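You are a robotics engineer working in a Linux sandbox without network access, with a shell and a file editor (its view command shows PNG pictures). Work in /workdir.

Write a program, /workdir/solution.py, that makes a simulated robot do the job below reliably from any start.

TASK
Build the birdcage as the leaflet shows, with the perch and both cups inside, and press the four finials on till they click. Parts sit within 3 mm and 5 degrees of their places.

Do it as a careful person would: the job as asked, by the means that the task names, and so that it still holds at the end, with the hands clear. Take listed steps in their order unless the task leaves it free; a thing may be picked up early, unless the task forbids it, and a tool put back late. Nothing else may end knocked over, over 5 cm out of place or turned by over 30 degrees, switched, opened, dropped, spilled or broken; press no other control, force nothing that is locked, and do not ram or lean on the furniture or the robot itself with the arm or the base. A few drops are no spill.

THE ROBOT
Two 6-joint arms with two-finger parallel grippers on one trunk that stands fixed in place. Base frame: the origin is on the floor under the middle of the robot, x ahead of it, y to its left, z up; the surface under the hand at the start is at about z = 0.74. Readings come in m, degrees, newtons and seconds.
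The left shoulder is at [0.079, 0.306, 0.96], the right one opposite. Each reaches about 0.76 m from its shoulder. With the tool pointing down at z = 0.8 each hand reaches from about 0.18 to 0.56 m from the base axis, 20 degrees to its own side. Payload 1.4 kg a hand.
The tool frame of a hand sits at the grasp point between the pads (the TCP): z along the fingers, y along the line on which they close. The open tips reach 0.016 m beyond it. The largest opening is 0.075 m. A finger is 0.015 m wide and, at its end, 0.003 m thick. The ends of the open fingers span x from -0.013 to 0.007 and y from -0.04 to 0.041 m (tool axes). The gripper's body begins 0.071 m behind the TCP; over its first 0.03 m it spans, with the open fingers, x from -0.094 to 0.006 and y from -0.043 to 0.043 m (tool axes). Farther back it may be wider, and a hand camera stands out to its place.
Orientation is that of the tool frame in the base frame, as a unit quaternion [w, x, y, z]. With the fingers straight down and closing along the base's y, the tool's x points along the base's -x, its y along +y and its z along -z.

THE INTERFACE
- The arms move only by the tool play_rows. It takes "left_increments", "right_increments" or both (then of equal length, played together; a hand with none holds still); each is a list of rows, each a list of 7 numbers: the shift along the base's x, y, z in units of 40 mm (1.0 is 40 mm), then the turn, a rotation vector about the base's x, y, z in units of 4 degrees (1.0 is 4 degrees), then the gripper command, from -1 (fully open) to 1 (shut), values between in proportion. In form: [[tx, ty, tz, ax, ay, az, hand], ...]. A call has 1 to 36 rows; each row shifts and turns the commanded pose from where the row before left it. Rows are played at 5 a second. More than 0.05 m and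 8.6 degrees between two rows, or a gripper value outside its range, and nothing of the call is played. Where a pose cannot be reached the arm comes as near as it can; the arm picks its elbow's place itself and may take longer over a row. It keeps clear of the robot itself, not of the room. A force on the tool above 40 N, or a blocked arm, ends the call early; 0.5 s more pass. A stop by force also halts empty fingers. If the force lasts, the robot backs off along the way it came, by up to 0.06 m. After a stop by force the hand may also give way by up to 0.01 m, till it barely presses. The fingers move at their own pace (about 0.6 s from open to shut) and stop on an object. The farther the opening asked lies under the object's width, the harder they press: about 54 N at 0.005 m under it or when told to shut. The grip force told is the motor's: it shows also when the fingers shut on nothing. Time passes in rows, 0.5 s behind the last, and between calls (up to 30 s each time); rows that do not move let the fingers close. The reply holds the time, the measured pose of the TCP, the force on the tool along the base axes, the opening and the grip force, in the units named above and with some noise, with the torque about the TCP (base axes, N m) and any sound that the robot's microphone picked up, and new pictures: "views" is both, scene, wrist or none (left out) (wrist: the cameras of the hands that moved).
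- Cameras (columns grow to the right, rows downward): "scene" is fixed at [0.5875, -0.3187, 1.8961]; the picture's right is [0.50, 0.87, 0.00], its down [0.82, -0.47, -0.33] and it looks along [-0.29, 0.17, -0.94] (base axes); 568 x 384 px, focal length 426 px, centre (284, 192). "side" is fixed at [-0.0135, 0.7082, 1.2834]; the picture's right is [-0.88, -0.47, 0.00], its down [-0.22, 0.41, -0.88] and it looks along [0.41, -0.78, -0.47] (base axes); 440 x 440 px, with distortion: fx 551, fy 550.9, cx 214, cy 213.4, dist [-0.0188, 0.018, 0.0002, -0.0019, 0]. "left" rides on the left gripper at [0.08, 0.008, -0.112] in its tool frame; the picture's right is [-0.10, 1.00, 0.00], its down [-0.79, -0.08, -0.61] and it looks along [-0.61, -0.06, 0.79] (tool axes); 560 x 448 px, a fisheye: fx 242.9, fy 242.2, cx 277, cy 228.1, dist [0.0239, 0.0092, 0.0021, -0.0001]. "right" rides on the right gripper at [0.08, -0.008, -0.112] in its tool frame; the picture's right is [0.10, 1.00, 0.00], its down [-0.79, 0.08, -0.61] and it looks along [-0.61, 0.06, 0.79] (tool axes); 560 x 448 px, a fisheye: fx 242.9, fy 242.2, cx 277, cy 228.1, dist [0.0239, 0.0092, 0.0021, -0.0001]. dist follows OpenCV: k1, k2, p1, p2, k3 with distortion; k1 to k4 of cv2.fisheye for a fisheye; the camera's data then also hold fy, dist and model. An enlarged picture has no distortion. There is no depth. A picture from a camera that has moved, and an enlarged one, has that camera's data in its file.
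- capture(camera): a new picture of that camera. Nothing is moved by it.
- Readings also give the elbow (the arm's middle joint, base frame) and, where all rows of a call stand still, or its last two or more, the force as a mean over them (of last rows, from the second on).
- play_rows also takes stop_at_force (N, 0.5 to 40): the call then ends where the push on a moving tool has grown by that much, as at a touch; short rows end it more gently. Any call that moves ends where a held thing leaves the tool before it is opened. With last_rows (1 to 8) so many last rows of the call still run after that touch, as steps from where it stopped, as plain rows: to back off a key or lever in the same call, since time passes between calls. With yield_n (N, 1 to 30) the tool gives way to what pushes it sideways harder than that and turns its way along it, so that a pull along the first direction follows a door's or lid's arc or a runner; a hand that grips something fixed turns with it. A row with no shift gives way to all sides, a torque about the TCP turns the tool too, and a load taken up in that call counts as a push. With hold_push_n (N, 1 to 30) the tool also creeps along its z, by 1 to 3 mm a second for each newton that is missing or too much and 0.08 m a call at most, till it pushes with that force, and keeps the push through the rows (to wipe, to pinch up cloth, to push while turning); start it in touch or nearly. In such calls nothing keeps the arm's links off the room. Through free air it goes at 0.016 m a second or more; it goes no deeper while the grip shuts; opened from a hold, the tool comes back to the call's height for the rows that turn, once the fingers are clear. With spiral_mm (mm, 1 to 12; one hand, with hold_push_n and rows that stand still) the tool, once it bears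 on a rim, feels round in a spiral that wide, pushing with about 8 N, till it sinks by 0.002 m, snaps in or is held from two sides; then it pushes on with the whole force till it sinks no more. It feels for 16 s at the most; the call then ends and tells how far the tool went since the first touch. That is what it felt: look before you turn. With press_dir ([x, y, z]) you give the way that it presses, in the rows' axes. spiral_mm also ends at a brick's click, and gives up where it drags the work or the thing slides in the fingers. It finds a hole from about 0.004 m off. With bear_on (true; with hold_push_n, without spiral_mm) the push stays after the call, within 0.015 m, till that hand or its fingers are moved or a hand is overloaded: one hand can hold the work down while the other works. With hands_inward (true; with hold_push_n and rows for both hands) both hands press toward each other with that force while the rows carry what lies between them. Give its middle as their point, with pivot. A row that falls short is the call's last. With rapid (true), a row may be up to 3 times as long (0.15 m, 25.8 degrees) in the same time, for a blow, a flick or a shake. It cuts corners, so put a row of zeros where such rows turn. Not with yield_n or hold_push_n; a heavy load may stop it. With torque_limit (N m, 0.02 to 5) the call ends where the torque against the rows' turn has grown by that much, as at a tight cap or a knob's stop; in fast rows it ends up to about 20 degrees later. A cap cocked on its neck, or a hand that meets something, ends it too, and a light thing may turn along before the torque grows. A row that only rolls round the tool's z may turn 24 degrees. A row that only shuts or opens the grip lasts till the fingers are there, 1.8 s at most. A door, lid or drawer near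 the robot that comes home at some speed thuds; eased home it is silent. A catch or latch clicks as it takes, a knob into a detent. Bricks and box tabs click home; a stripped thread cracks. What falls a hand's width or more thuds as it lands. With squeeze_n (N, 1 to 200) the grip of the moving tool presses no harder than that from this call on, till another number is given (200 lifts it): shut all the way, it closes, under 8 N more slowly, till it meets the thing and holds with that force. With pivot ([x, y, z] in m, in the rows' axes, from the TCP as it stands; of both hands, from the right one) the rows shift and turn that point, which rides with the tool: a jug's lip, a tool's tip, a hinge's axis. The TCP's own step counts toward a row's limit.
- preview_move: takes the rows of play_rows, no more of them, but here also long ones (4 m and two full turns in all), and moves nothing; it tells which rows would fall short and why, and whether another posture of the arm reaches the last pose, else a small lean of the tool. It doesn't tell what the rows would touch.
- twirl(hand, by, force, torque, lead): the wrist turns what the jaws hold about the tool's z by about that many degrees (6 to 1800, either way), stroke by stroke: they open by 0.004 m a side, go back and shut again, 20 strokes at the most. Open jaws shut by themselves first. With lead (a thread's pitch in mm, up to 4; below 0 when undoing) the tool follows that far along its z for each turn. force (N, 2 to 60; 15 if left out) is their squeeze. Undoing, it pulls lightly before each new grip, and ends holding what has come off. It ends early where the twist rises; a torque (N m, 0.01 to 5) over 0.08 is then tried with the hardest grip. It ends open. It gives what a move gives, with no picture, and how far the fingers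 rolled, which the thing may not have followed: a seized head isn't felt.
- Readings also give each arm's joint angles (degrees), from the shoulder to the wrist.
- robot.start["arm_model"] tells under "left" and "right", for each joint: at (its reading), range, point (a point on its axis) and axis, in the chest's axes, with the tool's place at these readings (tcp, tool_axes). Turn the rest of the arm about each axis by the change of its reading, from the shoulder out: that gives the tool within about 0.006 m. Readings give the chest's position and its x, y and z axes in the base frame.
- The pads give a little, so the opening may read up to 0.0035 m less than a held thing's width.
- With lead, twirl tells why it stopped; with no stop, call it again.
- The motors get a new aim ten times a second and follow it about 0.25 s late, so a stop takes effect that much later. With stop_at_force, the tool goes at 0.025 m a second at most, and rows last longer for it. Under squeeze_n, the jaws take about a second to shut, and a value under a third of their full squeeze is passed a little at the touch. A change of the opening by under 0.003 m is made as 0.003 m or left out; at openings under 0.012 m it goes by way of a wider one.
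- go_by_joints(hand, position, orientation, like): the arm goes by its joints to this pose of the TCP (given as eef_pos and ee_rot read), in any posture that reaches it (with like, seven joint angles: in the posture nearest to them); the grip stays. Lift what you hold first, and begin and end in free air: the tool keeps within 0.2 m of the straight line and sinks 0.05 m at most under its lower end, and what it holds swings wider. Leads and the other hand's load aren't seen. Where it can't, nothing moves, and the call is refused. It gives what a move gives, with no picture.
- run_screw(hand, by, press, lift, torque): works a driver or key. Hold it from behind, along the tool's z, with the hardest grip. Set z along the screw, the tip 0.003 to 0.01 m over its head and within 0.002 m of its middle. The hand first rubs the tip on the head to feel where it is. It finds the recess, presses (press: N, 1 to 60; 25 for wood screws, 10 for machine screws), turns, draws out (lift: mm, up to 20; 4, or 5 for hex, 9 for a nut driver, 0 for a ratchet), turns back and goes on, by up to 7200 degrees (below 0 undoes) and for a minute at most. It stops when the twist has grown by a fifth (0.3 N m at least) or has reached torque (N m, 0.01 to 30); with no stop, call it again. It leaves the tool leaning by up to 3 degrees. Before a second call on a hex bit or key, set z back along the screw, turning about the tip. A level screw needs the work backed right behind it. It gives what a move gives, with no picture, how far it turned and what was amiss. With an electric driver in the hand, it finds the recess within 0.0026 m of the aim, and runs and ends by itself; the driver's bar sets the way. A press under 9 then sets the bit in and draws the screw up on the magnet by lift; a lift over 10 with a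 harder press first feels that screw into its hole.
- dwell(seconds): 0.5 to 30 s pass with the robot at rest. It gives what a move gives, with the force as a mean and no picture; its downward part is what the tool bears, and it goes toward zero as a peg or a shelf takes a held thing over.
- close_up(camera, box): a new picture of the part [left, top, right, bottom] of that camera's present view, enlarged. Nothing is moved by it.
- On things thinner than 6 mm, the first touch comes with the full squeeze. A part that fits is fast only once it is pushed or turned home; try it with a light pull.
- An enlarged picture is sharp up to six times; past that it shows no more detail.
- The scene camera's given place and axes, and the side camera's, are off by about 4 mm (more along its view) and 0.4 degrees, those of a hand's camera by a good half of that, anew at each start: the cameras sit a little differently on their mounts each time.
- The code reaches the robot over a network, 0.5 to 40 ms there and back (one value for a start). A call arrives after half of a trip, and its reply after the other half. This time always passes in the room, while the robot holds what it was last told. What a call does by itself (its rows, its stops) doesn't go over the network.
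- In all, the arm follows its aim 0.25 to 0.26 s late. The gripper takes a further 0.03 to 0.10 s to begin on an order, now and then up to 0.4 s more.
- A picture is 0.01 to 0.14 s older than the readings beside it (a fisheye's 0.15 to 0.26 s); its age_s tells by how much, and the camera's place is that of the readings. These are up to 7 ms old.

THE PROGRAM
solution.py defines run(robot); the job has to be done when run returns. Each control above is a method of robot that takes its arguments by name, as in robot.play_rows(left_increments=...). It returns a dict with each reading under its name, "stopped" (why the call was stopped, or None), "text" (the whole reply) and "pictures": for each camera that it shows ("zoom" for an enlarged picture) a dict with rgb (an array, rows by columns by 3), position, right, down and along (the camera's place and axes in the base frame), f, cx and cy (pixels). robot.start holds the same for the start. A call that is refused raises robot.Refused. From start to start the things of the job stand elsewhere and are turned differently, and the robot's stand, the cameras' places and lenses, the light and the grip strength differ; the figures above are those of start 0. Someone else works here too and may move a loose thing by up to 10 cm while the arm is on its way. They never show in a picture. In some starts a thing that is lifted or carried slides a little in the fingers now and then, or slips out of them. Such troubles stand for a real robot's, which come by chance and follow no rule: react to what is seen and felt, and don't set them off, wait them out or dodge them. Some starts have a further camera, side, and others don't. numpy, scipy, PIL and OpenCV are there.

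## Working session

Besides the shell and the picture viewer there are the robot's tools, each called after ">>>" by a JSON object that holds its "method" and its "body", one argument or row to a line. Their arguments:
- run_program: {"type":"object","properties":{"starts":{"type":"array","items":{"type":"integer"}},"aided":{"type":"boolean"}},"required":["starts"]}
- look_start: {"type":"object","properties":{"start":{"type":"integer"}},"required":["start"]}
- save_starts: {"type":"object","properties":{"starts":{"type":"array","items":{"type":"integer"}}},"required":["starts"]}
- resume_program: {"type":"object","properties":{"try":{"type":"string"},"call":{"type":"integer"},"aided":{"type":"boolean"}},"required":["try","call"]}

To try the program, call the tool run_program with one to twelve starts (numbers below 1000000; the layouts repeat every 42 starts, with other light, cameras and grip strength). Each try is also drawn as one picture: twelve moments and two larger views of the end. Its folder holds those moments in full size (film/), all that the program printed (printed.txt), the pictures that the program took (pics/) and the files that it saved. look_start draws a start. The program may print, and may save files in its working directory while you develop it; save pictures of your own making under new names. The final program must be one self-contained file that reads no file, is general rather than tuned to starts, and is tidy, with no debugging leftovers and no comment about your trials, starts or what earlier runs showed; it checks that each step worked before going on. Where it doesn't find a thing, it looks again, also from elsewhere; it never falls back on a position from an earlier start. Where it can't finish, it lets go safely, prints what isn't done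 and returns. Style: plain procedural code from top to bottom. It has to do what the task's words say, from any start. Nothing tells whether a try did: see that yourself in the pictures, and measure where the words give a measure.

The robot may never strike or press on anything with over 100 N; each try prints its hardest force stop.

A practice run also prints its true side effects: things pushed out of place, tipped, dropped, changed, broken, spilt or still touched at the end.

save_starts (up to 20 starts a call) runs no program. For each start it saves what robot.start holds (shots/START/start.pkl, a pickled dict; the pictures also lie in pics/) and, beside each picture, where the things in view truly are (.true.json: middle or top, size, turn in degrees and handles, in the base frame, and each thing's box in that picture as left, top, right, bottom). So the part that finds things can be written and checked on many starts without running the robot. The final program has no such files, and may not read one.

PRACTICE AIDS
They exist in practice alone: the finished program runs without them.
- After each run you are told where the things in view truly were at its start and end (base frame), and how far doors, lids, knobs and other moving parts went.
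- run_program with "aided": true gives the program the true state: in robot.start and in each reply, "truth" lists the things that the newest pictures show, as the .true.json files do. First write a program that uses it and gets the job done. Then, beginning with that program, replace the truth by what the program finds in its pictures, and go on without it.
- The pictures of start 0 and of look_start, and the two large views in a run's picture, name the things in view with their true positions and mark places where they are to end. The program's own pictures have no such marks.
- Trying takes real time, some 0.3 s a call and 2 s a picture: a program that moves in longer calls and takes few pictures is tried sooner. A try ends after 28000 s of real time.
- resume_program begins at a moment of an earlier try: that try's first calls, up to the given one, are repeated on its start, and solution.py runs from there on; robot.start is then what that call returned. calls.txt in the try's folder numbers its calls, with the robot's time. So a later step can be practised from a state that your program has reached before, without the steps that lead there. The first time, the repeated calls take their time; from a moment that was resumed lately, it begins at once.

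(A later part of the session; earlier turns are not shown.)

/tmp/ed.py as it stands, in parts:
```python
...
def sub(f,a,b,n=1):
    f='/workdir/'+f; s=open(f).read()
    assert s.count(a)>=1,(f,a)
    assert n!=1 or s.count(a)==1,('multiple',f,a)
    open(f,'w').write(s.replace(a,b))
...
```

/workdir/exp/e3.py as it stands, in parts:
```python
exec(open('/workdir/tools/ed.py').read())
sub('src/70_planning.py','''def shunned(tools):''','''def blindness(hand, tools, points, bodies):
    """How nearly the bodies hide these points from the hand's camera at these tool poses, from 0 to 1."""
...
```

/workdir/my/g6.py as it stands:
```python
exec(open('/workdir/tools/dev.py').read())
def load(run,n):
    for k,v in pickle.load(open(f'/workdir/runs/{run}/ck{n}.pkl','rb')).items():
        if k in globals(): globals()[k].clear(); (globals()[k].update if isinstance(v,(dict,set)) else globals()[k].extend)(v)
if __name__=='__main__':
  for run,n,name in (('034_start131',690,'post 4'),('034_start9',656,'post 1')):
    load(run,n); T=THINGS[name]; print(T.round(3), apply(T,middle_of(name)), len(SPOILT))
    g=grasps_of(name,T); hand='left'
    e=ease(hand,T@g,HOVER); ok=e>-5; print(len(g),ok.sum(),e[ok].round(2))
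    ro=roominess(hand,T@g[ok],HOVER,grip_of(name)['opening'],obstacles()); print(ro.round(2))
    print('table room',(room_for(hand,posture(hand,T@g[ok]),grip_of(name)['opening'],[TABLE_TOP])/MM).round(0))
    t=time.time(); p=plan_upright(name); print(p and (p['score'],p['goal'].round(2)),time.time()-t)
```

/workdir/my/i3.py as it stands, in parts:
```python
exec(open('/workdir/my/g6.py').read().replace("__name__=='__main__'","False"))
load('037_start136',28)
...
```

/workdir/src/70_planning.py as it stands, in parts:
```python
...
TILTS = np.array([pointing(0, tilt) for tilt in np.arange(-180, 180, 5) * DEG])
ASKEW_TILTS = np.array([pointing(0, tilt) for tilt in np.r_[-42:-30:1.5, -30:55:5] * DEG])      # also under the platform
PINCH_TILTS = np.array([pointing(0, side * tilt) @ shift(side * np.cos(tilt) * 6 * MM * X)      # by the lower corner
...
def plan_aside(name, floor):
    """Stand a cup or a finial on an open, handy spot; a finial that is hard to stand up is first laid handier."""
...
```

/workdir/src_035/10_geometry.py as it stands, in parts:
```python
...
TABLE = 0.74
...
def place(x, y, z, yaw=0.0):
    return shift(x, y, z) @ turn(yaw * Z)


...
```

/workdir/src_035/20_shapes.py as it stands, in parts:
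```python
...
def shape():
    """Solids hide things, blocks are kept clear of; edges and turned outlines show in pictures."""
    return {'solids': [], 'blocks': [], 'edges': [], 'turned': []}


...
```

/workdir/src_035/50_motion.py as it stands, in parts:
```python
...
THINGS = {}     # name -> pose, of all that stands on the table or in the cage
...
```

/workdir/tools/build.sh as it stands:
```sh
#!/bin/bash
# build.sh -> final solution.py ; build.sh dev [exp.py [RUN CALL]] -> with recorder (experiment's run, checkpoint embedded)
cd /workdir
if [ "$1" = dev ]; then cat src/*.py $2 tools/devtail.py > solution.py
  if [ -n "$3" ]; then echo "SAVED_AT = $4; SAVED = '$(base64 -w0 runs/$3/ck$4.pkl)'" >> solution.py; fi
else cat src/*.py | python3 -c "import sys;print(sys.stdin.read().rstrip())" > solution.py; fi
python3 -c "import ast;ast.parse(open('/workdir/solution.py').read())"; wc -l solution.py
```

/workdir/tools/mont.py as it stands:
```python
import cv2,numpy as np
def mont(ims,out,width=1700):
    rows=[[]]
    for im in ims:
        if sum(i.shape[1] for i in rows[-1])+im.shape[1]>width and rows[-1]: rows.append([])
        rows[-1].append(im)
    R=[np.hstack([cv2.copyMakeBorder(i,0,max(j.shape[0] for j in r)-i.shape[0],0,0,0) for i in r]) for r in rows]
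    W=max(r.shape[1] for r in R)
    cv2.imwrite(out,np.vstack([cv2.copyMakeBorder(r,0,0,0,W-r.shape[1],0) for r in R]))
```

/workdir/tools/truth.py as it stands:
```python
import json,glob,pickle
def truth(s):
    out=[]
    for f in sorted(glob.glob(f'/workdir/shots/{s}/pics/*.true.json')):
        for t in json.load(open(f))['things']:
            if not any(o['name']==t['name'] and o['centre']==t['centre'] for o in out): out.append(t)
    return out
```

```bash
cd /workdir && cat src/80_fitting.py
```

```text
# ---------------------------------------------------------------- fitting parts into the cage

SUNK = 4.2 * MM     # a point this far under the rim has entered its mouth


def nearest_post(point):
    return min(POSTS, key=lambda post: norm(PLACED[post][:3, 3] - point))


def entries_of(name, seat, sense=1):
    """How a part enters its seat: its pose on the floor at each mouth, its point that leads, the parts it meets.

    A part with several mouths to find is held at a slant, in either sense, so that it finds them one by one."""
    depth = grip_of(name)['depth']
    if name in PANELS:
        half = shape_of(name)['blocks'][0, 1, 0]
        corners, slant, inset = np.array([half * X, -half * X]), 0.009 / (2 * half) * Y, 0.8 * MM
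    elif name == 'roof':
        corners, slant, inset = np.c_[sorted(CORNERS), np.zeros(4)] * MM, 2 * DEG * X - 2.9 * DEG * Y, 0
    else:
        lead = -depth * Z * (name in ['perch', *POSTS])
        return [(shift(depth * Z) @ seat, lead, [nearest_post(seat[:3, 3]), 'roof'] if name in FINIALS else [])]
    return [(seat @ shift(depth * Z + corner - inset * unit(corner)) @ turn(sense * slant) @ shift(-corner), corner,
             [nearest_post(apply(seat, corner))]) for corner in sense * corners]


def height_over(hand, pose, point=(0, 0, 0)):
    """How far a point of the load is above where it would be at this pose on the floor."""
    return apply(load_pose(hand), point)[2] - apply(THINGS['floor'] @ pose, point)[2]


def see_cage(robot, eyes, point=None):
    """Find the cage with these hands' cameras, with close-ups of a point on it; gives the pictures."""
    cams = []
    for eye in eyes:
        views = [snapshot(robot, eye)]
        if point is not None:
            around = apply(THINGS['floor'], point) + 0.012 * np.vstack([np.eye(3), -np.eye(3)])
            views.append(enlarged(robot, eye, views[0], around))
        if cams:
            locate(eye, views, cage(), 0, 0.45)
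        elif not locate(eye, views, cage(), 1.0, 0.33):
            lose('floor')
        cams += views
    return cams


def move_load(hand, way):
    """Correct where the load is taken to be."""
    arm = ARMS[hand]
    arm['gripped'] = inv(true_tool(hand)) @ shift(way) @ load_pose(hand)
    arm['load'] = (arm['load'][0], arm['gripped'])


def feel_length(robot, hand, pose, point):
    """The load stands on the rim of its mouth: that tells how far it really reaches out of the fingers."""
    arm = ARMS[hand]
    see_cage(robot, [hand])
    if abs(height_over(hand, pose, point)) > 5 * MM:
        arm['load'] = (arm['load'][0], inv(arm['plan']['grasp']))
    if height_over(hand, pose, point) < -6 * MM:
        raise Trouble(f'the {arm["load"][0]} does not touch where it should')
    move_load(hand, -height_over(hand, pose, point) * Z)


def touch_rim(robot, hand, pose, point):
    """Lower the load a little beside its mouth till it touches."""
    beside = RNG.choice((-6.5, 6.5)) * MM * true_tool(hand)[:3, 1] * [1, 1, 0]
    line(robot, hand, shift(beside + 0.022 * Z) @ THINGS['floor'] @ pose @ inv(ARMS[hand]['load'][1]), 0.008)
    press_down(robot, hand, 0.03 + 7 * give(hand), 7)
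    feel_length(robot, hand, pose, point)


def miss(robot, hand, eyes, pose, point, met):
    """Look how far sideways the load's leading point is off its mouth."""
    cams = see_cage(robot, eyes, apply(pose, point))
    mouth, felt = apply(THINGS['floor'] @ pose, point), height_over(hand, pose, point)
    see_load(hand, cams, 2.0 * (eyes != [hand]))
    if eyes == [hand]:      # its own eye tells the direction of the point, and the touch has told its height
        view = cams[0]['T'][:3, 3] - apply(load_pose(hand), point)
        move_load(hand, view / view[2] * (felt - height_over(hand, pose, point)))
    if met:
        screens = bodies_of(name for name in cage() if name not in met) + load_bodies(hand)
        found = fit(cams, bodies_of(met), freedom(THINGS[met[0]], (0.4, 0.4, 0.3), (0.5, 0.5, 1)), screens)
        mouth = apply(found['move'], mouth) if found['share'] > 0.35 else mouth
    return (apply(load_pose(hand), point) - mouth) * [1, 1, 0]


def peck(robot, hand, pose, point, sideways, up, down):
    """Lift the load, move it sideways, turn it about its point to match the pose, and lower it again."""
    T = commanded(hand) @ ARMS[hand]['load'][1]
    T = shift(sideways) @ about(apply(T, point), rotation_of(THINGS['floor'] @ pose @ inv(T))) @ commanded(hand)
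    heights = np.r_[up, np.linspace(up, up - down, int(down / 0.0017) + 2)]
    play(robot, hand, posture(hand, np.array([shift(h * Z) @ T for h in heights])))


def feel_in(robot, hand, eyes, pose, point, met):
    """Try again and again, looking at each miss, till the load's point sinks into its mouth.

    Later tries stray on purpose, along the line on which the eyes are least to be trusted."""
    arm, name, watched, stray = ARMS[hand], ARMS[hand]['load'][0], eyes != [hand], np.zeros(3)
    across = unit(true_tool(hand)[:3, 1] * [1, 1, 0])
    unsure, outward = across if watched else np.cross(across, Z), (THINGS['floor'] @ pose)[:3, :3] @ unit(point)
    for attempt, amount in enumerate((0, 0, 0, 1, -1, 2, -2, 0, 3, -3, 1.5, -1.5, 0.5)):
        off = miss(robot, hand, eyes, pose, point, met)
        short = name in PANELS and off @ outward < -3 * MM
        if height_over(hand, pose, point) < -SUNK and norm(off) < 7 * MM and not short:
            return
        if height_over(hand, pose, point) < -0.015:
            break
        up = max(0.0025 - height_over(hand, pose, point), 0.003) + max(arm['force'][2], 0) * give(hand)
        borne = attempt or arm['force'][2] > 5
        if borne and watched:       # a push on one corner bends the wrist aside, so measure with it lifted off
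            peck(robot, hand, pose, point, np.zeros(3), up + 0.002, 0.002)
            off, borne = miss(robot, hand, eyes, pose, point, met), False
        before, stray = stray, (amount * unsure + RNG.normal(size=3) * [1, 1, 0] * 0.04 * attempt) * MM
        if borne:
            peck(robot, hand, pose, point, stray - before - 0.9 * (off - before), up, 0.007)
        else:
            peck(robot, hand, pose, point, stray - off, 0, np.clip(height_over(hand, pose, point) + 0.002, 0, 0.008))
        press_down(robot, hand, height_over(hand, pose, point) + 0.007, 7)
        if not watched and height_over(hand, pose, point) < -SUNK:
            return
        if not watched and height_over(hand, pose, point) > 2.5 * MM and arm['force'][2] > 7:
            feel_length(robot, hand, pose, point)
    raise Trouble(f'the {name} does not go in')


def slide_home(robot, hand, eye, seat):
    """Lower a part that has entered till it sits; where it sticks, ease it and line it up anew."""
    arm, name = ARMS[hand], ARMS[hand]['load'][0]
    near_enough = (6 if name in PANELS else 4.5 if name in CUPS else 3) * MM
    for _ in range(4):
        height = height_over(hand, seat)
        if name in PANELS + ['roof']:
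            level = shift((height + commanded(hand)[2, 3] - true_tool(hand)[2, 3]) * Z) @ THINGS['floor'] @ seat
            nudge(robot, hand, level @ inv(commanded(hand) @ arm['load'][1]))
        if height > 0.02:
            nudge(robot, hand, shift((0.006 - height) * Z), 0.008, stop_at_force=14)
        press_down(robot, hand, height_over(hand, seat) + 0.004 + 8 * give(hand), 8)
        if name != 'roof' and height_over(hand, seat) < near_enough:
            return
        sideways = -miss(robot, hand, [eye], seat, np.zeros(3), [])
        if height_over(hand, seat) < near_enough:
            return
        unload(robot, hand)
        peck(robot, hand, seat, np.zeros(3), sideways * min(1, 1.5 * MM / (norm(sideways) + 1e-9)), 0.003, 0.002)
    raise Trouble(f'the {name} does not go home')


def press_till_click(robot, hand, seat):
    """Press a finial straight down on its pin, harder and harder, till its catch is heard."""
    arm, lowest = ARMS[hand], true_tool(hand)[2, 3] - height_over(hand, seat) - 0.002
    press_down(robot, hand, true_tool(hand)[2, 3] - lowest, 4)
    start, height, clicked = commanded(hand), true_tool(hand)[2, 3], False
    for push in range(4, 60, 4):
        if clicked or arm['force'][2] > 33 or true_tool(hand)[2, 3] < lowest - 8 * give(hand):
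            break
        clicked = 'snap' in arm['heard']
        sunk = posture(hand, shift((true_tool(hand)[2, 3] - height) * Z) @ start)
        if play(robot, hand, [sunk - push * levers(hand) / STIFFNESS] * 2):
            break
    play(robot, hand, [posture(hand, shift((true_tool(hand)[2, 3] - height) * Z) @ start)] * 2)
    if 'snap' not in arm['heard']:
        raise Trouble(f'the {arm["load"][0]} does not click')


def watch(robot, hand, seat):
    """Have the free hand look at the top of the cage from the side, best face on to a seat; false if it cannot."""
    eye, (name, held), goal = other(hand), ARMS[hand]['load'], THINGS['floor'] @ seat
    middle = apply(THINGS['floor'], (0, 0, 0.15))
    options = viewpoints(eye, (middle + goal[:3, 3] * [1, 1, 0] + middle * [0, 0, 1]) / 2, (0.17, 0.21, 0.25, 0.3),
                         0.04, (30, 45, 60, 75))
    lowered = arm_bodies(hand, posture(hand, goal @ inv(held)))
    options = options[room_for(eye, options, WIDEST, lowered) > 0.04] if len(options) else options
    if not len(options):
        return False
    places = (true_tool(eye, options) @ ARMS[eye]['mount'])[:, :3, 3]
    mouths = np.array([apply(THINGS['floor'] @ pose, point) for pose, point, _ in entries_of(name, seat)])
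    screens = lowered + [PLATFORM] + bodies_of(thing for thing in THINGS if thing not in cage())
    view = unit(places - mouths.mean(0))
    score = np.minimum(leeway(options), 0.4) - 2 * norm(places - middle) - 0.15 * np.abs(options[:, 5])
    score -= np.abs(view[:, 2] - 0.45) + [hidden(lens, mouths, screens).mean() for lens in places]
    score += (name in PANELS) * np.minimum(np.abs(view @ goal[:3, 1]), 0.75)
    travel(robot, eye, options[np.argmax(score + RNG.normal(size=len(score)) * 0.02)])
    return True


def check_seat(robot, eye, name):
    """Look whether a part that was let go is in its seat; if not, it counts as loose again."""
    cams = see_cage(robot, [eye])
    screens = bodies_of(part for part in cage() if part != name)
    middle = corners_of(bodies_of([name])).mean(0)
    near = fit(cams, bodies_of([name]), freedom(shift(middle), (1, 1, 1.5), (0.7, 0.7, 1)), screens)
    if near['count'] < 25 or near['share'] > 0.5:
        return
    wide = freedom(shift(middle), (2, 2, 4), (7, 7, 3))
    far = max((fit(cams, bodies_of([name]), wide, screens) for _ in range(3)), key=lambda found: found['share'])
    way = np.maximum(apply(far['move'], middle) - middle, [-1, -1, 0])      # it cannot have sunk
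    off = norm(way) > 6 * MM or norm(rotation_of(far['move'])) > 5 * DEG
    if off and far['share'] > max(near['share'] + 0.2, 0.5) or near['share'] < 0.25 and (off or far['share'] < 0.35):
        del PLACED[name]
        FALLEN.add(name)
        THINGS[name] = far['move'] @ THINGS[name]
        if far['share'] <= 0.5:
            del THINGS[name]
        raise Trouble(f'the {name} does not sit right')


def fit_load(robot, hand, seat):
    """Bring the load to its seat, which is given on the floor, and fit it there.

    A hand sees a panel edge on, and the roof hides the cage from it, so for these the other hand watches."""
    arm, name, eyes = ARMS[hand], ARMS[hand]['load'][0], [hand]
    travel(robot, hand, posture(hand, shift(approach_of(name) * Z) @ THINGS['floor'] @ seat @ inv(arm['load'][1])))
    if name in PANELS + ['roof'] and watch(robot, hand, seat):
        eyes = [other(hand)] + [hand] * (name in PANELS)
    if hand not in eyes:
        see_load(hand, [snapshot(robot, hand)])
    see_load(hand, see_cage(robot, eyes), 3.5 * (eyes != [hand]))
    above = shift((0.027 if name in PANELS else 0.007) * Z) @ THINGS['floor']
    entries = max((entries_of(name, seat, sense) for sense in (1, -1)),
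                  key=lambda entries: leeway(posture(hand, above @ entries[0][0] @ inv(arm['load'][1]))))
    if eyes == [hand]:
        touch_rim(robot, hand, *entries[0][:2])
    else:
        line(robot, hand, above @ entries[0][0] @ inv(arm['load'][1]), 0.008)
    arm['heard'] = ''
    for entry in entries:
        feel_in(robot, hand, eyes, *entry)
    if name in FINIALS:
        press_till_click(robot, hand, seat)
    else:
        slide_home(robot, hand, eyes[0], seat)
    let_go(robot, hand, THINGS['floor'] @ seat)
    PLACED[name] = seat
    check_seat(robot, eyes[0], name)
```

```bash
cd /workdir && tools/build.sh && python3 tools/lint.py; tools/build.sh dev && cat tools/mockall.sh && timeout 500 tools/mockall.sh 10 23 2>&1 | tail -8; cp -r src src_039
```

```text
2335 solution.py
unused top: ['run']
grip_of shadows {'lift'}
search_by_hand shadows {'spot'}
line 1408 121
triple blanks 0 ends ' PLACED))\n    withdraw(robot)\n'
2480 solution.py
#!/bin/bash
cd /workdir; export OMP_NUM_THREADS=1 OPENBLAS_NUM_THREADS=1
cp solution.py /tmp/sol_mock.py; cp tools/mock.py /tmp/mock_copy.py
echo ${@:-$(seq 0 41)} | tr ' ' '\n' | xargs -P2 -I{} sh -c 'python3 /tmp/mock_copy.py {} 2>&1 | tr "\n" " " | cut -c1-330; echo' | grep --line-buffered .
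start 10: clock 857.2999999999968 calls 783 cpu 103 takes 21 [320.  20. 740.]/0 
start 23: clock 962.4999999999953 calls 867 cpu 111 takes 25 [320.  -0. 740.]/0 
```

```bash
cd /workdir && python3 - <<'EOF'
exec(open('/workdir/tools/ed.py').read())
sub('src/70_planning.py',"DEG])      # also under the platform","DEG])     # also under the platform")
EOF
tools/build.sh && python3 tools/lint.py; rm -r src_039; cp -r src src_039; tools/build.sh dev
```

```text
2335 solution.py
unused top: ['run']
grip_of shadows {'lift'}
search_by_hand shadows {'spot'}
triple blanks 0 ends ' PLACED))\n    withdraw(robot)\n'
2480 solution.py
```

>>> {"method": "run_program", "body": {
  "starts": [94,149,147,138]
}}

```text
start 94: the program ran to its end; ended at 1434 s after 989 calls; force stops 0; side effects: none; picture: runs/039_start94/film.png
truly, at the start (base frame, m): cage floor middle [0.319, 0.04, 0.752], turned -10.0 degrees; grooved post middle [0.387, 0.421, 0.829], turned -90.0 degrees; grooved post middle [0.443, 0.421, 0.829], turned -90.0 degrees; grooved post middle [0.387, 0.369, 0.829], turned -90.0 degrees; grooved post middle [0.443, 0.369, 0.829], turned -90.0 degrees; perch middle [0.3, 0.385, 0.787], turned -90.0 degrees; seed cup middle [0.57, -0.038, 0.756], turned 12.0 degrees; water cup middle [0.499, -0.13, 0.756], turned 119.0 degrees; short panel middle [0.405, 0.309, 0.81], turned 0.0 degrees; short panel middle [0.405, 0.263, 0.81], turned 0.0 degrees; long plain panel middle [0.405, 0.217, 0.81], turned 0.0 degrees; door panel middle [0.405, 0.171, 0.81], turned 0.0 degrees; cage roof middle [0.535, -0.389, 0.78], turned 172.0 degrees; finial middle [0.272, -0.151, 0.749], turned 43.0 degrees; finial middle [0.368, -0.217, 0.749],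 turned 160.0 degrees; finial middle [0.351, -0.166, 0.749], turned -91.0 degrees
truly, at the end (base frame, m): cage floor middle [0.318, 0.038, 0.752], turned -1.0 degrees; grooved post middle [0.41, 0.103, 0.831], turned 179.0 degrees; grooved post middle [0.229, 0.104, 0.831], turned -91.0 degrees; grooved post middle [0.408, -0.027, 0.831], turned 89.0 degrees; grooved post middle [0.228, -0.026, 0.831], turned 0.0 degrees; perch middle [0.318, 0.056, 0.789], turned 179.0 degrees; seed cup middle [0.268, 0.011, 0.772], turned 86.0 degrees; water cup middle [0.368, 0.01, 0.772], turned 119.0 degrees; short panel middle [0.409, 0.038, 0.828], turned -91.0 degrees; short panel middle [0.229, 0.04, 0.828], turned -91.0 degrees; long plain panel middle [0.32, 0.104, 0.828], turned -1.0 degrees; door panel middle [0.318, -0.026, 0.828], turned -1.0 degrees; cage roof middle [0.319, 0.039, 0.935], turned 179.0 degrees; finial middle [0.408, -0.027, 0.915], turned 179.0 degrees; finial middle [0.229, 0.104, 0.915], turned 123.0 degrees; finial middle [0.227, -0.026, 0.915], turned -125.0 degrees
clock 1433.9 calls 989 cpu 347

start 149: the program ran to its end; ended at 1968 s after 1438 calls; force stops 1, the hardest at 40 N; side effects: none; picture: runs/039_start149/film.png
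truly, at the start (base frame, m): cage floor middle [0.382, -0.165, 0.752], turned -87.0 degrees; grooved post middle [0.387, 0.371, 0.829], turned -90.0 degrees; grooved post middle [0.443, 0.371, 0.829], turned -90.0 degrees; grooved post middle [0.387, 0.319, 0.829], turned -90.0 degrees; grooved post middle [0.443, 0.319, 0.829], turned -90.0 degrees; perch middle [0.3, 0.335, 0.787], turned -90.0 degrees; seed cup middle [0.337, 0.05, 0.756], turned -41.0 degrees; water cup middle [0.491, -0.013, 0.756], turned -5.0 degrees; short panel middle [0.405, 0.259, 0.81], turned 0.0 degrees; short panel middle [0.405, 0.213, 0.81], turned 0.0 degrees; long plain panel middle [0.405, 0.167, 0.81], turned 0.0 degrees; door panel middle [0.405, 0.121, 0.81], turned 0.0 degrees; cage roof middle [0.504, -0.448, 0.78], turned -59.0 degrees; finial middle [0.553, -0.05, 0.749], turned 117.0 degrees; finial middle [0.185, -0.286, 0.749], turned -176.0 degrees; finial middle [0.55, -0.145, 0.749], turned -70.0 degrees
truly, at the end (base frame, m): cage floor middle [0.377, -0.082, 0.752], turned 60.0 degrees; grooved post middle [0.389, -0.193, 0.831], turned 60.0 degrees; grooved post middle [0.479, -0.036, 0.831], turned 150.0 degrees; grooved post middle [0.276, -0.128, 0.831], turned -30.0 degrees; grooved post middle [0.366, 0.028, 0.831], turned -120.0 degrees; perch middle [0.362, -0.073, 0.789], turned 60.0 degrees; seed cup middle [0.377, -0.139, 0.772], turned -156.0 degrees; water cup middle [0.427, -0.053, 0.772], turned 101.0 degrees; short panel middle [0.333, -0.161, 0.828], turned -30.0 degrees; short panel middle [0.423, -0.004, 0.828], turned -30.0 degrees; long plain panel middle [0.321, -0.049, 0.828], turned -120.0 degrees; door panel middle [0.434, -0.114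, 0.828], turned 60.0 degrees; cage roof middle [0.378, -0.082, 0.935], turned 60.0 degrees; finial middle [0.276, -0.128, 0.915], turned -149.0 degrees; finial middle [0.48, -0.036, 0.915], turned -62.0 degrees; finial middle [0.389, -0.193, 0.915], turned -79.0 degrees
clock 1967.5 calls 1437 cpu 547

start 147: the program ran to its end; ended at 1001 s after 671 calls; force stops 0; side effects: none; picture: runs/039_start147/film.png
truly, at the start (base frame, m): cage floor middle [0.437, 0.073, 0.752], turned -40.0 degrees; grooved post middle [0.387, 0.471, 0.829], turned -90.0 degrees; grooved post middle [0.443, 0.471, 0.829], turned -90.0 degrees; grooved post middle [0.387, 0.419, 0.829], turned -90.0 degrees; grooved post middle [0.443, 0.419, 0.829], turned -90.0 degrees; perch middle [0.3, 0.435, 0.787], turned -90.0 degrees; seed cup middle [0.227, -0.082, 0.756], turned -72.0 degrees; water cup middle [0.341, -0.112, 0.756], turned 112.0 degrees; short panel middle [0.405, 0.359, 0.81], turned 0.0 degrees; short panel middle [0.405, 0.313, 0.81], turned 0.0 degrees; long plain panel middle [0.405, 0.267, 0.81], turned 0.0 degrees; door panel middle [0.405, 0.221, 0.81], turned 0.0 degrees; cage roof middle [0.444, -0.4, 0.78], turned -93.0 degrees; finial middle [0.274, 0.029, 0.749], turned 87.0 degrees; finial middle [0.509, -0.218, 0.749], turned -44.0 degrees; finial middle [0.215, 0.063, 0.749], turned 59.0 degrees
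truly, at the end (base frame, m): cage floor middle [0.323, 0.057, 0.752], turned -180.0 degrees; grooved post middle [0.387, 0.471, 0.829], turned -90.0 degrees; grooved post middle [0.443, 0.471, 0.829], turned -90.0 degrees; grooved post middle [0.387, 0.419, 0.829], turned -90.0 degrees; grooved post middle [0.443, 0.419, 0.829], turned -90.0 degrees; perch middle [0.3, 0.435, 0.787], turned -90.0 degrees; seed cup middle [0.154, -0.149, 0.756], turned -73.0 degrees; water cup middle [0.341, -0.112, 0.756], turned 112.0 degrees; short panel middle [0.405, 0.359, 0.81], turned 0.0 degrees; short panel middle [0.405, 0.313, 0.81], turned 0.0 degrees; long plain panel middle [0.405, 0.267, 0.81], turned 0.0 degrees; door panel middle [0.405, 0.221, 0.81], turned 0.0 degrees; cage roof middle [0.444, -0.4, 0.78], turned -93.0 degrees; finial middle [0.565, 0.425, 0.752], turned 48.0 degrees; finial middle [0.452, -0.206, 0.752], turned -131.0 degrees; finial middle [0.246, -0.161, 0.752], turned 59.0 degrees
Given up: nowhere to be seen: seed cup. Not fitted: seed cup, water cup, perch, post 1, post 2, post 3, post 4, long panel, short panel 1, short panel 2, door panel, roof, finial 1, finial 2, finial 3, finial 4
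clock 1000.7 calls 671 cpu 375

start 138: the program ran to its end; ended at 1379 s after 980 calls; force stops 0; side effects: none; picture: runs/039_start138/film.png
truly, at the start (base frame, m): cage floor middle [0.536, -0.002, 0.752], turned -96.0 degrees; grooved post middle [0.487, 0.421, 0.829], turned -90.0 degrees; grooved post middle [0.543, 0.421, 0.829], turned -90.0 degrees; grooved post middle [0.487, 0.369, 0.829], turned -90.0 degrees; grooved post middle [0.543, 0.369, 0.829], turned -90.0 degrees; perch middle [0.4, 0.385, 0.787], turned -90.0 degrees; seed cup middle [0.317, 0.102, 0.756], turned -23.0 degrees; water cup middle [0.501, -0.155, 0.756], turned 21.0 degrees; short panel middle [0.505, 0.309, 0.81], turned 0.0 degrees; short panel middle [0.505, 0.263, 0.81], turned 0.0 degrees; long plain panel middle [0.505, 0.217, 0.81], turned 0.0 degrees; door panel middle [0.505, 0.171, 0.81], turned 0.0 degrees; cage roof middle [0.449, -0.374, 0.78], turned 163.0 degrees; finial middle [0.305, 0.017, 0.749], turned -68.0 degrees; finial middle [0.632, -0.207, 0.749], turned -57.0 degrees; finial middle [0.31, -0.142, 0.749], turned -6.0 degrees
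truly, at the end (base frame, m): cage floor middle [0.322, 0.026, 0.752], turned -179.0 degrees; grooved post middle [0.413, -0.038, 0.831], turned 90.0 degrees; grooved post middle [0.412, 0.092, 0.831], turned -179.0 degrees; grooved post middle [0.233, -0.039, 0.831], turned 1.0 degrees; grooved post middle [0.231, 0.091, 0.831], turned -89.0 degrees; perch middle [0.322, 0.008, 0.789], turned -179.0 degrees; seed cup middle [0.372, 0.054, 0.772], turned -158.0 degrees; water cup middle [0.272, 0.053, 0.772], turned 53.0 degrees; short panel middle [0.412, 0.027, 0.828], turned -90.0 degrees; short panel middle [0.232, 0.026, 0.828], turned -89.0 degrees; long plain panel middle [0.323, -0.039, 0.828], turned 0.0 degrees; door panel middle [0.322, 0.091, 0.828], turned 1.0 degrees; cage roof middle [0.322, 0.026, 0.935], turned -180.0 degrees; finial middle [0.231, 0.091, 0.915], turned 16.0 degrees; finial middle [0.413, -0.038, 0.915], turned 93.0 degrees; finial middle [0.232, -0.04, 0.915], turned -114.0 degrees
clock 1379.2 calls 980 cpu 331
```

```bash
cd /workdir; grep -vE "  fit|PATH|CHECKPOINT" runs/039_start147/dev.txt | cut -c1-190 | head -90
```

```text
   7.6 #13 floor [0.4317 0.0795 0.74  ] -40.5
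   7.6 #13 roof [ 0.4382 -0.3929  0.74  ] 86.7
   7.6 #13 leaflet [0.6237 0.0616 0.74  ] -0.3
   7.6 #13 rack [0.4005 0.2276 0.74  ] -0.1
   7.6 #13 water cup [ 0.336  -0.1056  0.74  ] 0.1
   7.6 #13 finial 1 [ 0.4944 -0.2024  0.749 ] -43.8
   7.6 #13 finial 2 [0.2683 0.0231 0.749 ] 87.1
   7.6 #13 finial 3 [ 0.287  -0.1723  0.749 ] 20.8
   7.6 #13 finial 4 [0.2036 0.0592 0.749 ] 58.8
   7.6 #13 seed cup [ 0.2214 -0.0754  0.74  ] -0.0
  75.0 #30 WORK [320.  60. 740.]/180
  75.0 #30 TAKE finial 1 right 3.32 [ 11.  50.  81.  38. -11.  52.]>[ 14.  40. 102.  32. -12.  70.] to [ 435. -192.  749.]/-60
 115.1 #34 REST finial 1 ('[-5.8  0.2  0. ] [ 0.   0.  -0.2]', 'lies')
 122.6 #44    SHUT 0.017 [1.4 1.  1.9]
 124.3 #45 held 0.017 [-0.1  0.7 -0.3]
 128.8 #49 LETGO finial 1 [ 0.  -0.1  0.5] [-0.  -0.1  0.1] [-1.5  0.2  3.6]
 131.3 #53 REST finial 1 ('[-1.3 -1.1  0. ] [-0.  -0.   0.1]', 'lies')
 131.3 #53 TAKE finial 1 right 2.68 [ 2. 54. 84. 48. 14. 57.]>[ 10.  31. 143. -46.  13. -16.] to [ 440. -200.  743.]/30
 135.8 #56 REST finial 1 ('[-1.3  0.2  0. ] [ 0.   0.  -0.8]', 'lies')
 143.3 #66    SHUT 0.0167 [ 2.8 -4.3  8.7]
 145.0 #67 held 0.0163 [2.1 0.7 0.6]
 153.8 #72 LETGO finial 1 [ 0.3 -0.1  3.9] [-0.2  0.1 -0.3] [-2.2 -0.7  3.2]
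 156.2 #76 REST finial 1 ('[ 6.2  3.7 -3.1] [ 10.  -17.3   0.1]', 'stands')
 156.2 #76 TAKE finial 2 left 2.58 [-39.  27. 147. -32. -40.  42.]>[-41.  33. 139.  27.  20.  45.] to [240. 280. 742.]/90
 172.0 #82 REST finial 2 ('[-2.2 -9.3  0. ] [ 0.  -0.   1.1]', 'lies')
 180.3 #92    SHUT 0.0167 [ 0.4  0.3 -0.1]
 182.1 #93 held 0.0167 [ 0.1  0.6 -1. ]
 192.8 #100 LETGO finial 2 [-0.8  3.   0.9] [ 1.3  0.3 -0.4] [ 0.9 -1.4  6.2]
 196.4 #105 REST finial 2 ('[ 3.3 -6.   7.4] [  -7.8  111.7 -133.1]', 'lies')
 196.4 #105 TAKE finial 2 left 2.50 [-37.  28. 138.  26.  12.  44.]>[  4.  63.  64.  45.  47. -83.] to [560. 440. 743.]/90
 200.3 #108 REST finial 2 ('[0.2 0.3 0. ] [ 0.  -0.  -0.1]', 'lies')
 205.8 #115    SHUT 0.017 [-1.7  1.1  1.2]
 207.5 #116 held 0.0167 [ 1.4 -1.  -1.9]
 221.8 #123 LETGO finial 2 [-0.3  1.4 -0.1] [ 0.6 -0.  -0.1] [-4.5 -0.3  4.2]
 225.1 #128 REST finial 2 ('[-0.4  0.9 -3.1] [20.  -0.1 -0.4]', 'stands')
 225.1 #128 TAKE finial 3 right 3.31 [ 30.  22. 136.   8.  -5.   6.]>[ 18.  29. 124.  16. -11.  44.] to [ 352. -195.  749.]/-30
 238.3 #134 REST finial 3 ('[-6.6 -1.9  0. ] [-0.  -0.   0.6]', 'lies')
 244.4 #142    SHUT 0.017 [ 0.  -0.3  0. ]
 246.1 #143 held 0.017 [ 0.7  0.4 -2.7]
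 252.6 #148 LETGO finial 3 [-0.2  0.6 -0.2] [0.3 0.3 0.1] [-2.3 -0.7  6.2]
 256.1 #153 REST finial 3 ('[-1.8 -0.6  0. ] [-0.   0.   0.4]', 'lies')
 256.1 #153 TAKE finial 3 right 2.68 [ 8. 49. 95. 49.  8. 33.]>[ 38.  25. 147. -22. -48.  54.] to [ 360. -200.  743.]/-30
 260.8 #156 REST finial 3 ('[-1.5  1.4  0. ] [-0.   0.  -0.6]', 'lies')
 267.8 #165    SHUT 0.0167 [ 0.7 -1.6  5. ]
 269.5 #166 held 0.0163 [-0.1 -0.2 -1.1]
 278.2 #172 LETGO finial 3 [ 0.2 -0.3  1.3] [-0.1 -0.2  0.2] [-5.   0.6  9.7]
 282.0 #177 REST finial 3 ('[-0.4  2.  -3.1] [-10.1 -17.2  -0.9]', 'stands')
 282.0 #177 TAKE finial 4 left 2.47 [-32.  30. 142.   4. -33. -91.]>[-59.  48.  98.   0. -44.  50.] to [ 240. -160.  742.]/-120
 296.0 #183 REST finial 4 ('[-0.7 -2.1  0. ] [ 0.  -0.   0.5]', 'lies')
 303.3 #192    SHUT 0.017 [ 0.3 -0.6 -0.9]
 305.1 #193 held 0.017 [ 0.1 -1.2 -3.3]
 316.1 #198 LETGO finial 4 [-1.  -0.6  4.6] [-0.   0.4 -0. ] [-1.9  4.2  3.7]
 318.6 #202 REST finial 4 ('[ -6.7 -10.   -1.6] [-8.7  5.   0.5]', 'stands')
 325.6 #211 TAKE floor left 4.00 [-33.  45.  89.  41.   8. -82.]>[-42.  30. 117.  23.  -9.  47.] to [320.  60. 740.]/180
 344.7 #223    SHUT 0.0626 [0.4 0.9 3.5]
 346.4 #224 held 0.0626 [-1.4 -0.1 -6.6]
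 354.7 #228 LETGO floor [-3.1  2.6  0.7] [ 0.4  0.5 -0.2] [-3.6  3.4  5.2]
 358.0 #232 TAKE seed cup right 3.54 [ 58.  35. 112.  39.  -4.  -5.]>[ 62.  58.  64.  54. -13. -91.] to [368.  90. 756.]/90
 372.1 #238 TROUBLE the seed cup is not where it was
 472.0 #310 TROUBLE nowhere to be seen: seed cup
 572.1 #381 TROUBLE nowhere to be seen: seed cup
 681.5 #454 TROUBLE nowhere to be seen: seed cup
 778.8 #525 TROUBLE nowhere to be seen: seed cup
 885.3 #597 TROUBLE nowhere to be seen: seed cup
 992.5 #670 TROUBLE nowhere to be seen: seed cup
 992.5 #670 TROUBLE nowhere to be seen: seed cup
1000.7 #671 cpu 374.675193581
```

```bash
cd /workdir && grep -E "TAKE|TROUBLE|!!|WORK|SITS|SLID" runs/039_start149/dev.txt | cut -c1-170; grep -E "TROUBLE|!! play_rows [^N]" runs/039_start{94,138}/dev.txt | cut -c1-200
```

```text
  78.4 #37 WORK [340. -40. 740.]/75
  78.4 #37 TAKE finial 1 left 2.49 [-30.  64.  65.  11. -25.  23.]>[-48.  34. 128.  37.  13.  39.] to [240. 200. 743.]/90
 135.2 #60 TAKE finial 2 right 1.77 [ 22.  54.  78.  34.   2. -88.]>[  0.  15. 149.   1.  -5. -61.] to [ 324. -352.  749.]/-120
 176.6 #91 TAKE finial 2 right 2.61 [-32.  25. 139.  19.  43. -92.]>[-41.  35. 137.  17.  32.  76.] to [ 320. -360.  742.]/60
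 210.0 #117 TAKE finial 3 right 1.85 [ -8.  20. 154.  17.  16.  62.]>[ -6.  22. 150.   1. -52.  80.] to [ 280. -440.  743.]/-90
 234.7 #140 TAKE finial 4 right 1.48 [ -2.  15. 152.  29.  -9.  87.]>[-51.  35. 115.  43. -13.  70.] to [ 235. -528.  749.]/60
 241.4 #143 TROUBLE the finial 4 does not lie as it seemed
 245.6 #152 TAKE finial 4 right 2.47 [ 25.  32. 137.  36. -11. -18.]>[-58.  50.  96.  58.   6.  20.] to [ 235. -528.  749.]/60
 264.0 #164 TROUBLE the finial 4 is not where it was
 286.6 #187 TAKE finial 4 right 1.32 [  8.  41. 130.  45.  -7.  -6.]>[-75.  46. 112.  44.  27.  51.] to [ 244. -512.  749.]/-120
 318.3 #210 TAKE finial 4 right 2.66 [-69.  32. 127.  28.  16.  69.]>[-73.  25. 144.  -7.  45. -65.] to [ 240. -560.  743.]/0
 345.1 #233 TAKE seed cup left 3.95 [-40.  36. 106.  29.   1. -25.]>[-50.  21. 132.  18.  -8.  25.] to [240.  80. 740.]/-60
 388.8 #268 TAKE floor right 2.75 [21. 50. 88. 58.  2. 17.]>[  53.   37.  112.   27.  -16. -112.] to [340. -40. 740.]/75
 420.3 #288 TAKE seed cup left 4.00 [-50.  21. 133.  18.  -7.  24.]>[-53.  57.  64.  56. -12.  66.] to [354. -93. 756.]/-105
 469.7 #326 SITS seed cup
 469.7 #326 TAKE water cup right 3.96 [35. 59. 65. 39. -9. 19.]>[ 42.  49.  78.  55.  18. -93.] to [380.   4. 756.]/120
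 518.3 #363 SITS water cup
 525.4 #365 TAKE perch left 4.00 [ 12.   8. 137.  34.   7. -78.]>[-51.  39.  89.  46. -12.  53.] to [323. -33. 764.]/-105
 572.4 #403 SITS perch
 596.1 #407 TAKE post 1 left 3.83 [  5.  18. 108.  56. -18.  95.]>[-63.  37.  78.  55.   7. -48.] to [ 255. -108.  764.]/-15
 658.6 #441 SITS post 1
 669.7 #445 TAKE post 2 left 3.56 [  1.  19. 111.  50.  36. -89.]>[-46.  48.  65.  44. -37.  51.] to [ 381. -141.  764.]/75
 726.5 #489 SITS post 2
 736.2 #493 TAKE post 4 left 3.83 [ 11.  30.  91.  57.  12. -79.]>[-35.  38.  77.  51.   1. -19.] to [427.  31. 764.]/165
 784.1 #531 SITS post 4
 791.4 #535 TAKE post 3 left 4.00 [ 4. 29. 94. 48. -4.  3.]>[-41.  17. 110.  45.   1. -26.] to [301.  64. 764.]/-105
 838.7 #574 SITS post 3
 846.7 #578 TAKE long panel left 3.50 [-24.   8. 132.   3.  13. -20.]>[-45.  15. 116.  26. -38.  53.] to [278. -22. 764.]/-105
 882.5 #591 SLID long panel [ -1.   -6.6 -13.8] [-4.6  0.8 -0. ]
 900.0 #609 SLID long panel [ 0.7  6.5 -0.6] [ 3.4 -0.5  0. ]
 941.8 #642 SITS long panel
 955.4 #647 TAKE short panel 1 left 3.83 [-15.   9. 126.  16.   5. -14.]>[-41.  14. 114.  24.   9. -23.] to [365.  48. 764.]/-15
1025.5 #699 SITS short panel 1
1037.1 #704 TAKE short panel 2 left 3.43 [ -8.   1. 145.  -9.   3.  -7.]>[-66.  31.  95.  22.  30. -41.] to [ 318. -126.  764.]/-15
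1099.6 #762 SLID short panel 2 [-24.1   6.4   1.4] [ 3.  11.4 -0.8]
1106.2 #766 SLID short panel 2 [16.3 -5.4 -5.9] [-3.2 -8.2 -0.4]
1131.6 #791 !! play_rows stopped in row 4 (left hand): the force on the tool changed by as much as was asked; the commanded pose now lies on the row's line, as far along 
1199.0 #857 TROUBLE the short panel 2 does not go home
1219.6 #873 TROUBLE the short panel 2 does not touch where it should
1233.2 #879 !! play_rows stopped in row 7 (left hand): the force on the tool passed its limit at 40 N (the readings are from after the stop); the commanded pose is now th
1233.2 #879 TROUBLE the left arm was stopped: stopped in row 7 (left hand): the force on the tool passed its limit at 40 N (the readings are from after the stop); the com
1269.3 #912 TAKE short panel 2 left 2.45 [ -8.   0. 149. -18.   4.  -6.]>[-65.  34.  92.  20.  35. -43.] to [ 336. -134.  764.]/-11
1289.2 #926 SLID short panel 2 [ 9.8 -0.3  2.7] [ 0.2 -3.7 -0.2]
1302.7 #940 TROUBLE the short panel 2 does not touch where it should
1321.3 #957 TROUBLE the short panel 2 does not touch where it should
1397.6 #1019 SITS short panel 2
1407.0 #1023 TAKE door panel right 3.43 [ 59.  49.  68.  36. -39.  49.]>[ 26.  22. 109.  20.  33. -44.] to [418. -59. 764.]/80
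1436.4 #1038 SLID door panel [-4.5  0.3  3.5] [0.6 0.2 3.2]
1522.4 #1107 SLID door panel [1.6 7.4 2.5] [ 4.6 -0.8 -0. ]
1572.7 #1142 TROUBLE the floor is not where it was
1630.0 #1157 SLID door panel [ 9.4 13.7 -2.1] [ 6.6 -3.4 -1.1]
1648.7 #1174 SLID door panel [ 4.6 -2.1 -2. ] [-1.  -0.7 -2.5]
1681.5 #1195 SITS door panel
1681.5 #1195 TAKE roof right 3.91 [-15.  42.  87.  34. -19.  41.]>[ 32.  13.  94.  52.  10. -25.] to [381. -87. 894.]/-120
1715.1 #1212 SLID roof [ 1.2 -1.5 -3. ] [ 0.2  0.5 -0.4]
1754.8 #1252 SITS roof
1754.8 #1252 TAKE finial 1 right 3.91 [ 69.  59.  68.  31.   7. -19.]>[ 40. -10. 128.  38.  -6.   9.] to [ 280. -134.  902.]/31
1804.2 #1294 !! play_rows None ['heard: snap']
1809.7 #1300 SITS finial 1
1809.7 #1300 TAKE finial 2 right 3.97 [-12.  18. 141.   8.  -7.  19.]>[ 19.  15. 100.  55.   8. -41.] to [ 393. -198.  902.]/151
1853.7 #1340 !! play_rows None ['heard: snap']
1859.2 #1346 SITS finial 2
1859.2 #1346 TAKE finial 3 right 3.96 [-26.  16. 144.  12. -20.  63.]>[47. 31. 78. 52. -2.  2.] to [369.  22. 902.]/46
1906.8 #1386 !! play_rows None ['heard: snap']
1912.6 #1392 SITS finial 3
1912.6 #1392 TAKE finial 4 right 3.88 [-51.  21. 139.   1. -17.  35.]>[ 32.  39.  67.  52.   4. -12.] to [481. -40. 902.]/136
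1956.7 #1430 !! play_rows None ['heard: snap']
1962.3 #1436 SITS finial 4
runs/039_start94/dev.txt: 423.9 #264 TROUBLE the water cup is not where it was
```

```bash
cd /workdir && python3 - <<'EOF'
exec(open('/workdir/tools/dev.py').read())
fs=sorted(glob.glob('runs/039_start147/pics/*.png'))
sel=[f for f in fs if 'zoom' not in f]
print(len(sel)); 
idx=[os.path.basename(f) for f in sel]
print([i for i in idx][40:75])
EOF
grep -n "" runs/039_start147/calls.txt | sed -n 232,312p | grep -v close_up | tr '\n' ';'
```

```text
113
['197_right.png', '203_right.png', '210_left.png', '212_left.png', '215_left.png', '226_left.png', '230_left.png', '234_scene.png', '245_left.png', '247_left.png', '257_left.png', '263_left.png', '269_right.png', '273_scene.png', '285_right.png', '291_right.png', '299_left.png', '307_right.png', '313_right.png', '320_left.png', '328_right.png', '334_right.png', '342_left.png', '348_scene.png', '360_right.png', '366_right.png', '374_left.png', '381_right.png', '387_right.png', '395_left.png', '402_right.png', '408_right.png', '416_left.png', '422_scene.png', '434_right.png']
232:232 358.0 s capture;233:233 360.7 s play_rows;234:234 366.0 s play_rows;235:235 367.4 s play_rows;236:236 372.1 s play_rows;237:237 372.1 s capture;239:239 374.2 s play_rows;240:240 378.9 s play_rows;241:241 378.9 s capture;252:252 389.4 s play_rows;253:253 389.4 s capture;258:258 396.0 s play_rows;259:259 396.0 s capture;264:264 403.2 s play_rows;265:265 408.6 s play_rows;266:266 408.6 s capture;271:271 417.8 s play_rows;272:272 421.3 s play_rows;273:273 421.3 s capture;278:278 429.0 s play_rows;279:279 429.0 s capture;284:284 435.7 s play_rows;285:285 440.6 s play_rows;286:286 440.6 s capture;291:291 449.8 s play_rows;292:292 454.4 s play_rows;293:293 454.4 s capture;298:298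 461.0 s play_rows;299:299 461.0 s capture;304:304 468.2 s play_rows;305:305 472.0 s play_rows;306:306 472.0 s capture;311:311 479.8 s play_rows;312:312 479.8 s capture;
```

```bash
cd /workdir && cat my/h1.py | head -30; python3 - <<'EOF'
import cv2,numpy as np
P='runs/039_start147/pics/'
ims=[cv2.imread(P+n+'.png') for n in ('269_right','273_scene','285_right','291_right','299_left','307_right')]
ims=[cv2.copyMakeBorder((255*(i/255.)**.7).astype(np.uint8),0,448-i.shape[0],0,568-i.shape[1],0) for i in ims]
cv2.imwrite('my/a.png',np.vstack([np.hstack(ims[:3]),np.hstack(ims[3:])]))
EOF
```

```text
exec(open('/workdir/tools/dev.py').read())
def pic(f):
    d=json.load(open(f[:-4]+'.json')); d['rgb']=cv2.imread(f)[...,::-1].copy(); return camera({k:(np.array(v) if isinstance(v,list) else v) for k,v in d.items()})
def reds(cam):
    m=(colour_map(cam,'red')>.5).astype(np.uint8); n,l,st,c=cv2.connectedComponentsWithStats(m)
    return [(on_level(cam,c[k],TABLE+.009)[:2].round(3),st[k,4]) for k in range(1,n) if st[k,4]>4]
if __name__=='__main__':
    for k in ['004_scene']+['%03d_zoom'%i for i in (12,13,14,15,16,126,127,128,129,130,131,132)]:
        c=pic(f'/workdir/runs/036_start136/pics/{k}.png'); print(k,[r for r in reds(c) if .1<r[0][0]<.6 and abs(r[0][1])<.5 and (r[1]>100 or 'scene' in k)])
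    for s in range(46):
        st=pickle.load(open(f'/workdir/shots/{s}/start.pkl','rb')); out=[]
        for name,p in st['pictures'].items():
            if name=='side': continue
            out+=[(name,*map(float,r[0]),int(r[1])) for r in reds(camera(p)) if .1<r[0][0]<.215 and abs(r[0][1])<.5]
        print(s,out)
```

View /workdir/my/a.png

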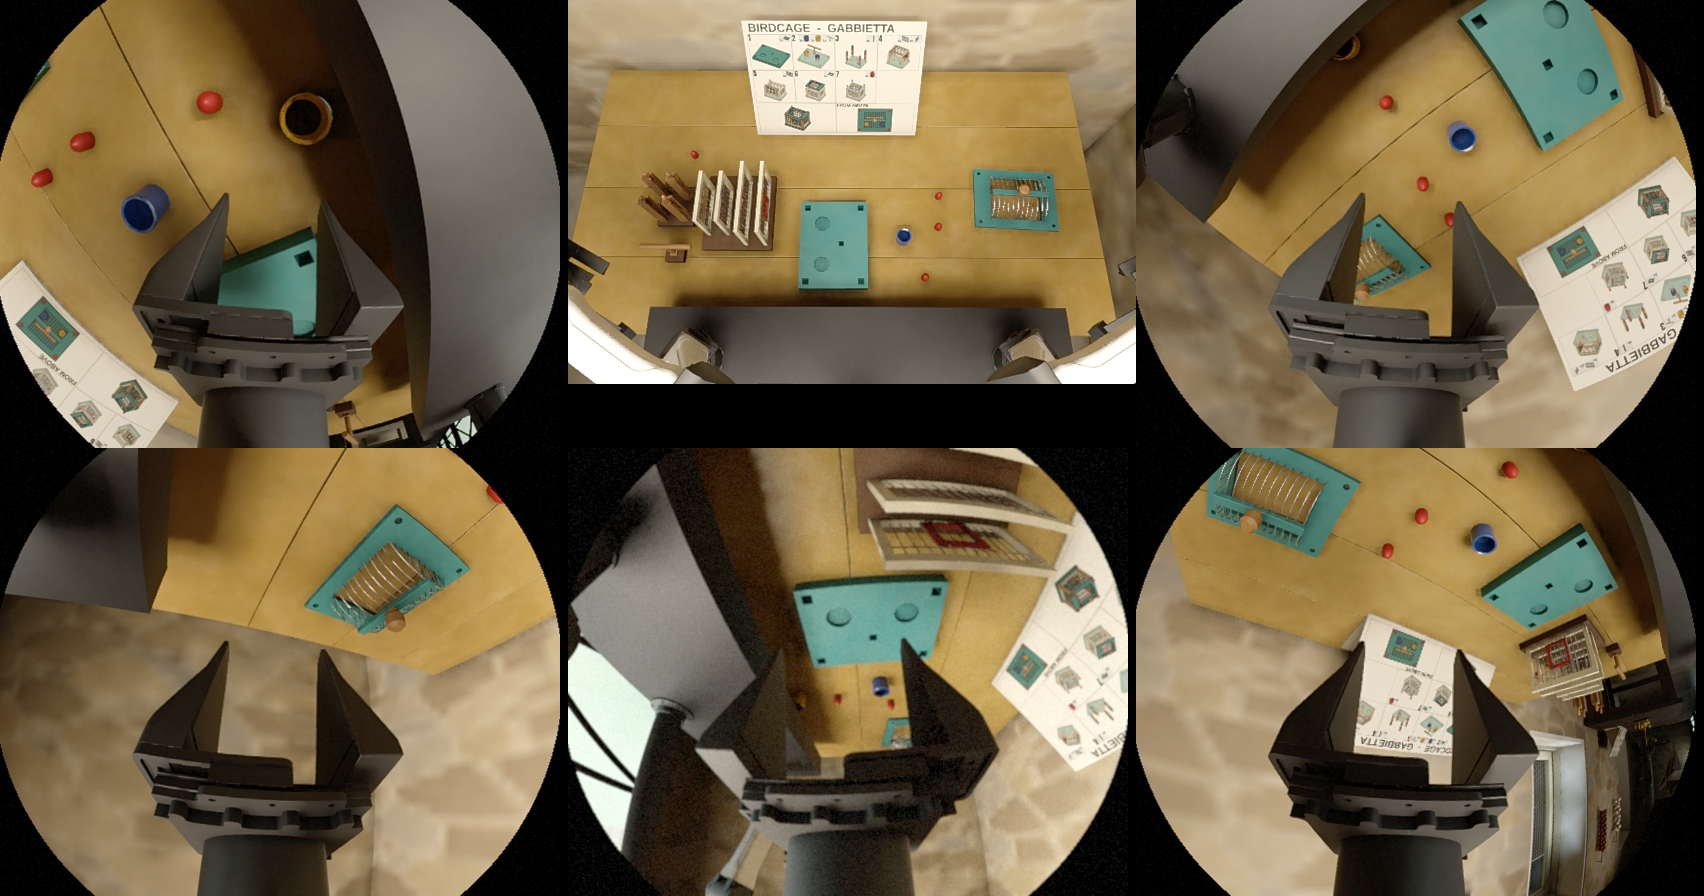

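```bash
cd /workdir && cat > my/i5.py <<'EOF'
exec(open('/workdir/my/g6.py').read().replace("__name__=='__main__'","False"))
load('039_start147',232)
for name,rest in (('seed cup',np.eye(4)),('finial 4',np.eye(4))):
  T0=THINGS[name]
  for y in (-.149,0,-.3):
    row=[]
    for x in (0.12,0.13,0.14,0.15,0.16,0.17,0.18):
        THINGS[name]=place(x,y,TABLE)@rest
        p=plan_aside(name,THINGS['floor']); row.append(p and round(p['score'],1))
    print(name,y,row)
  THINGS[name]=T0
EOF
python3 my/i5.py
```

```text
seed cup -0.149 [None, None, None, None, np.float64(2.7), np.float64(2.8), np.float64(2.8)]
seed cup 0 [None, None, None, None, np.float64(2.7), np.float64(3.2), np.float64(3.3)]
seed cup -0.3 [None, None, None, np.float64(2.2), np.float64(2.4), np.float64(2.7), np.float64(2.9)]
finial 4 -0.149 [None, None, None, None, None, None, np.float64(1.9)]
finial 4 0 [None, None, None, None, None, None, None]
finial 4 -0.3 [None, None, None, None, None, np.float64(1.9), np.float64(2.3)]
```

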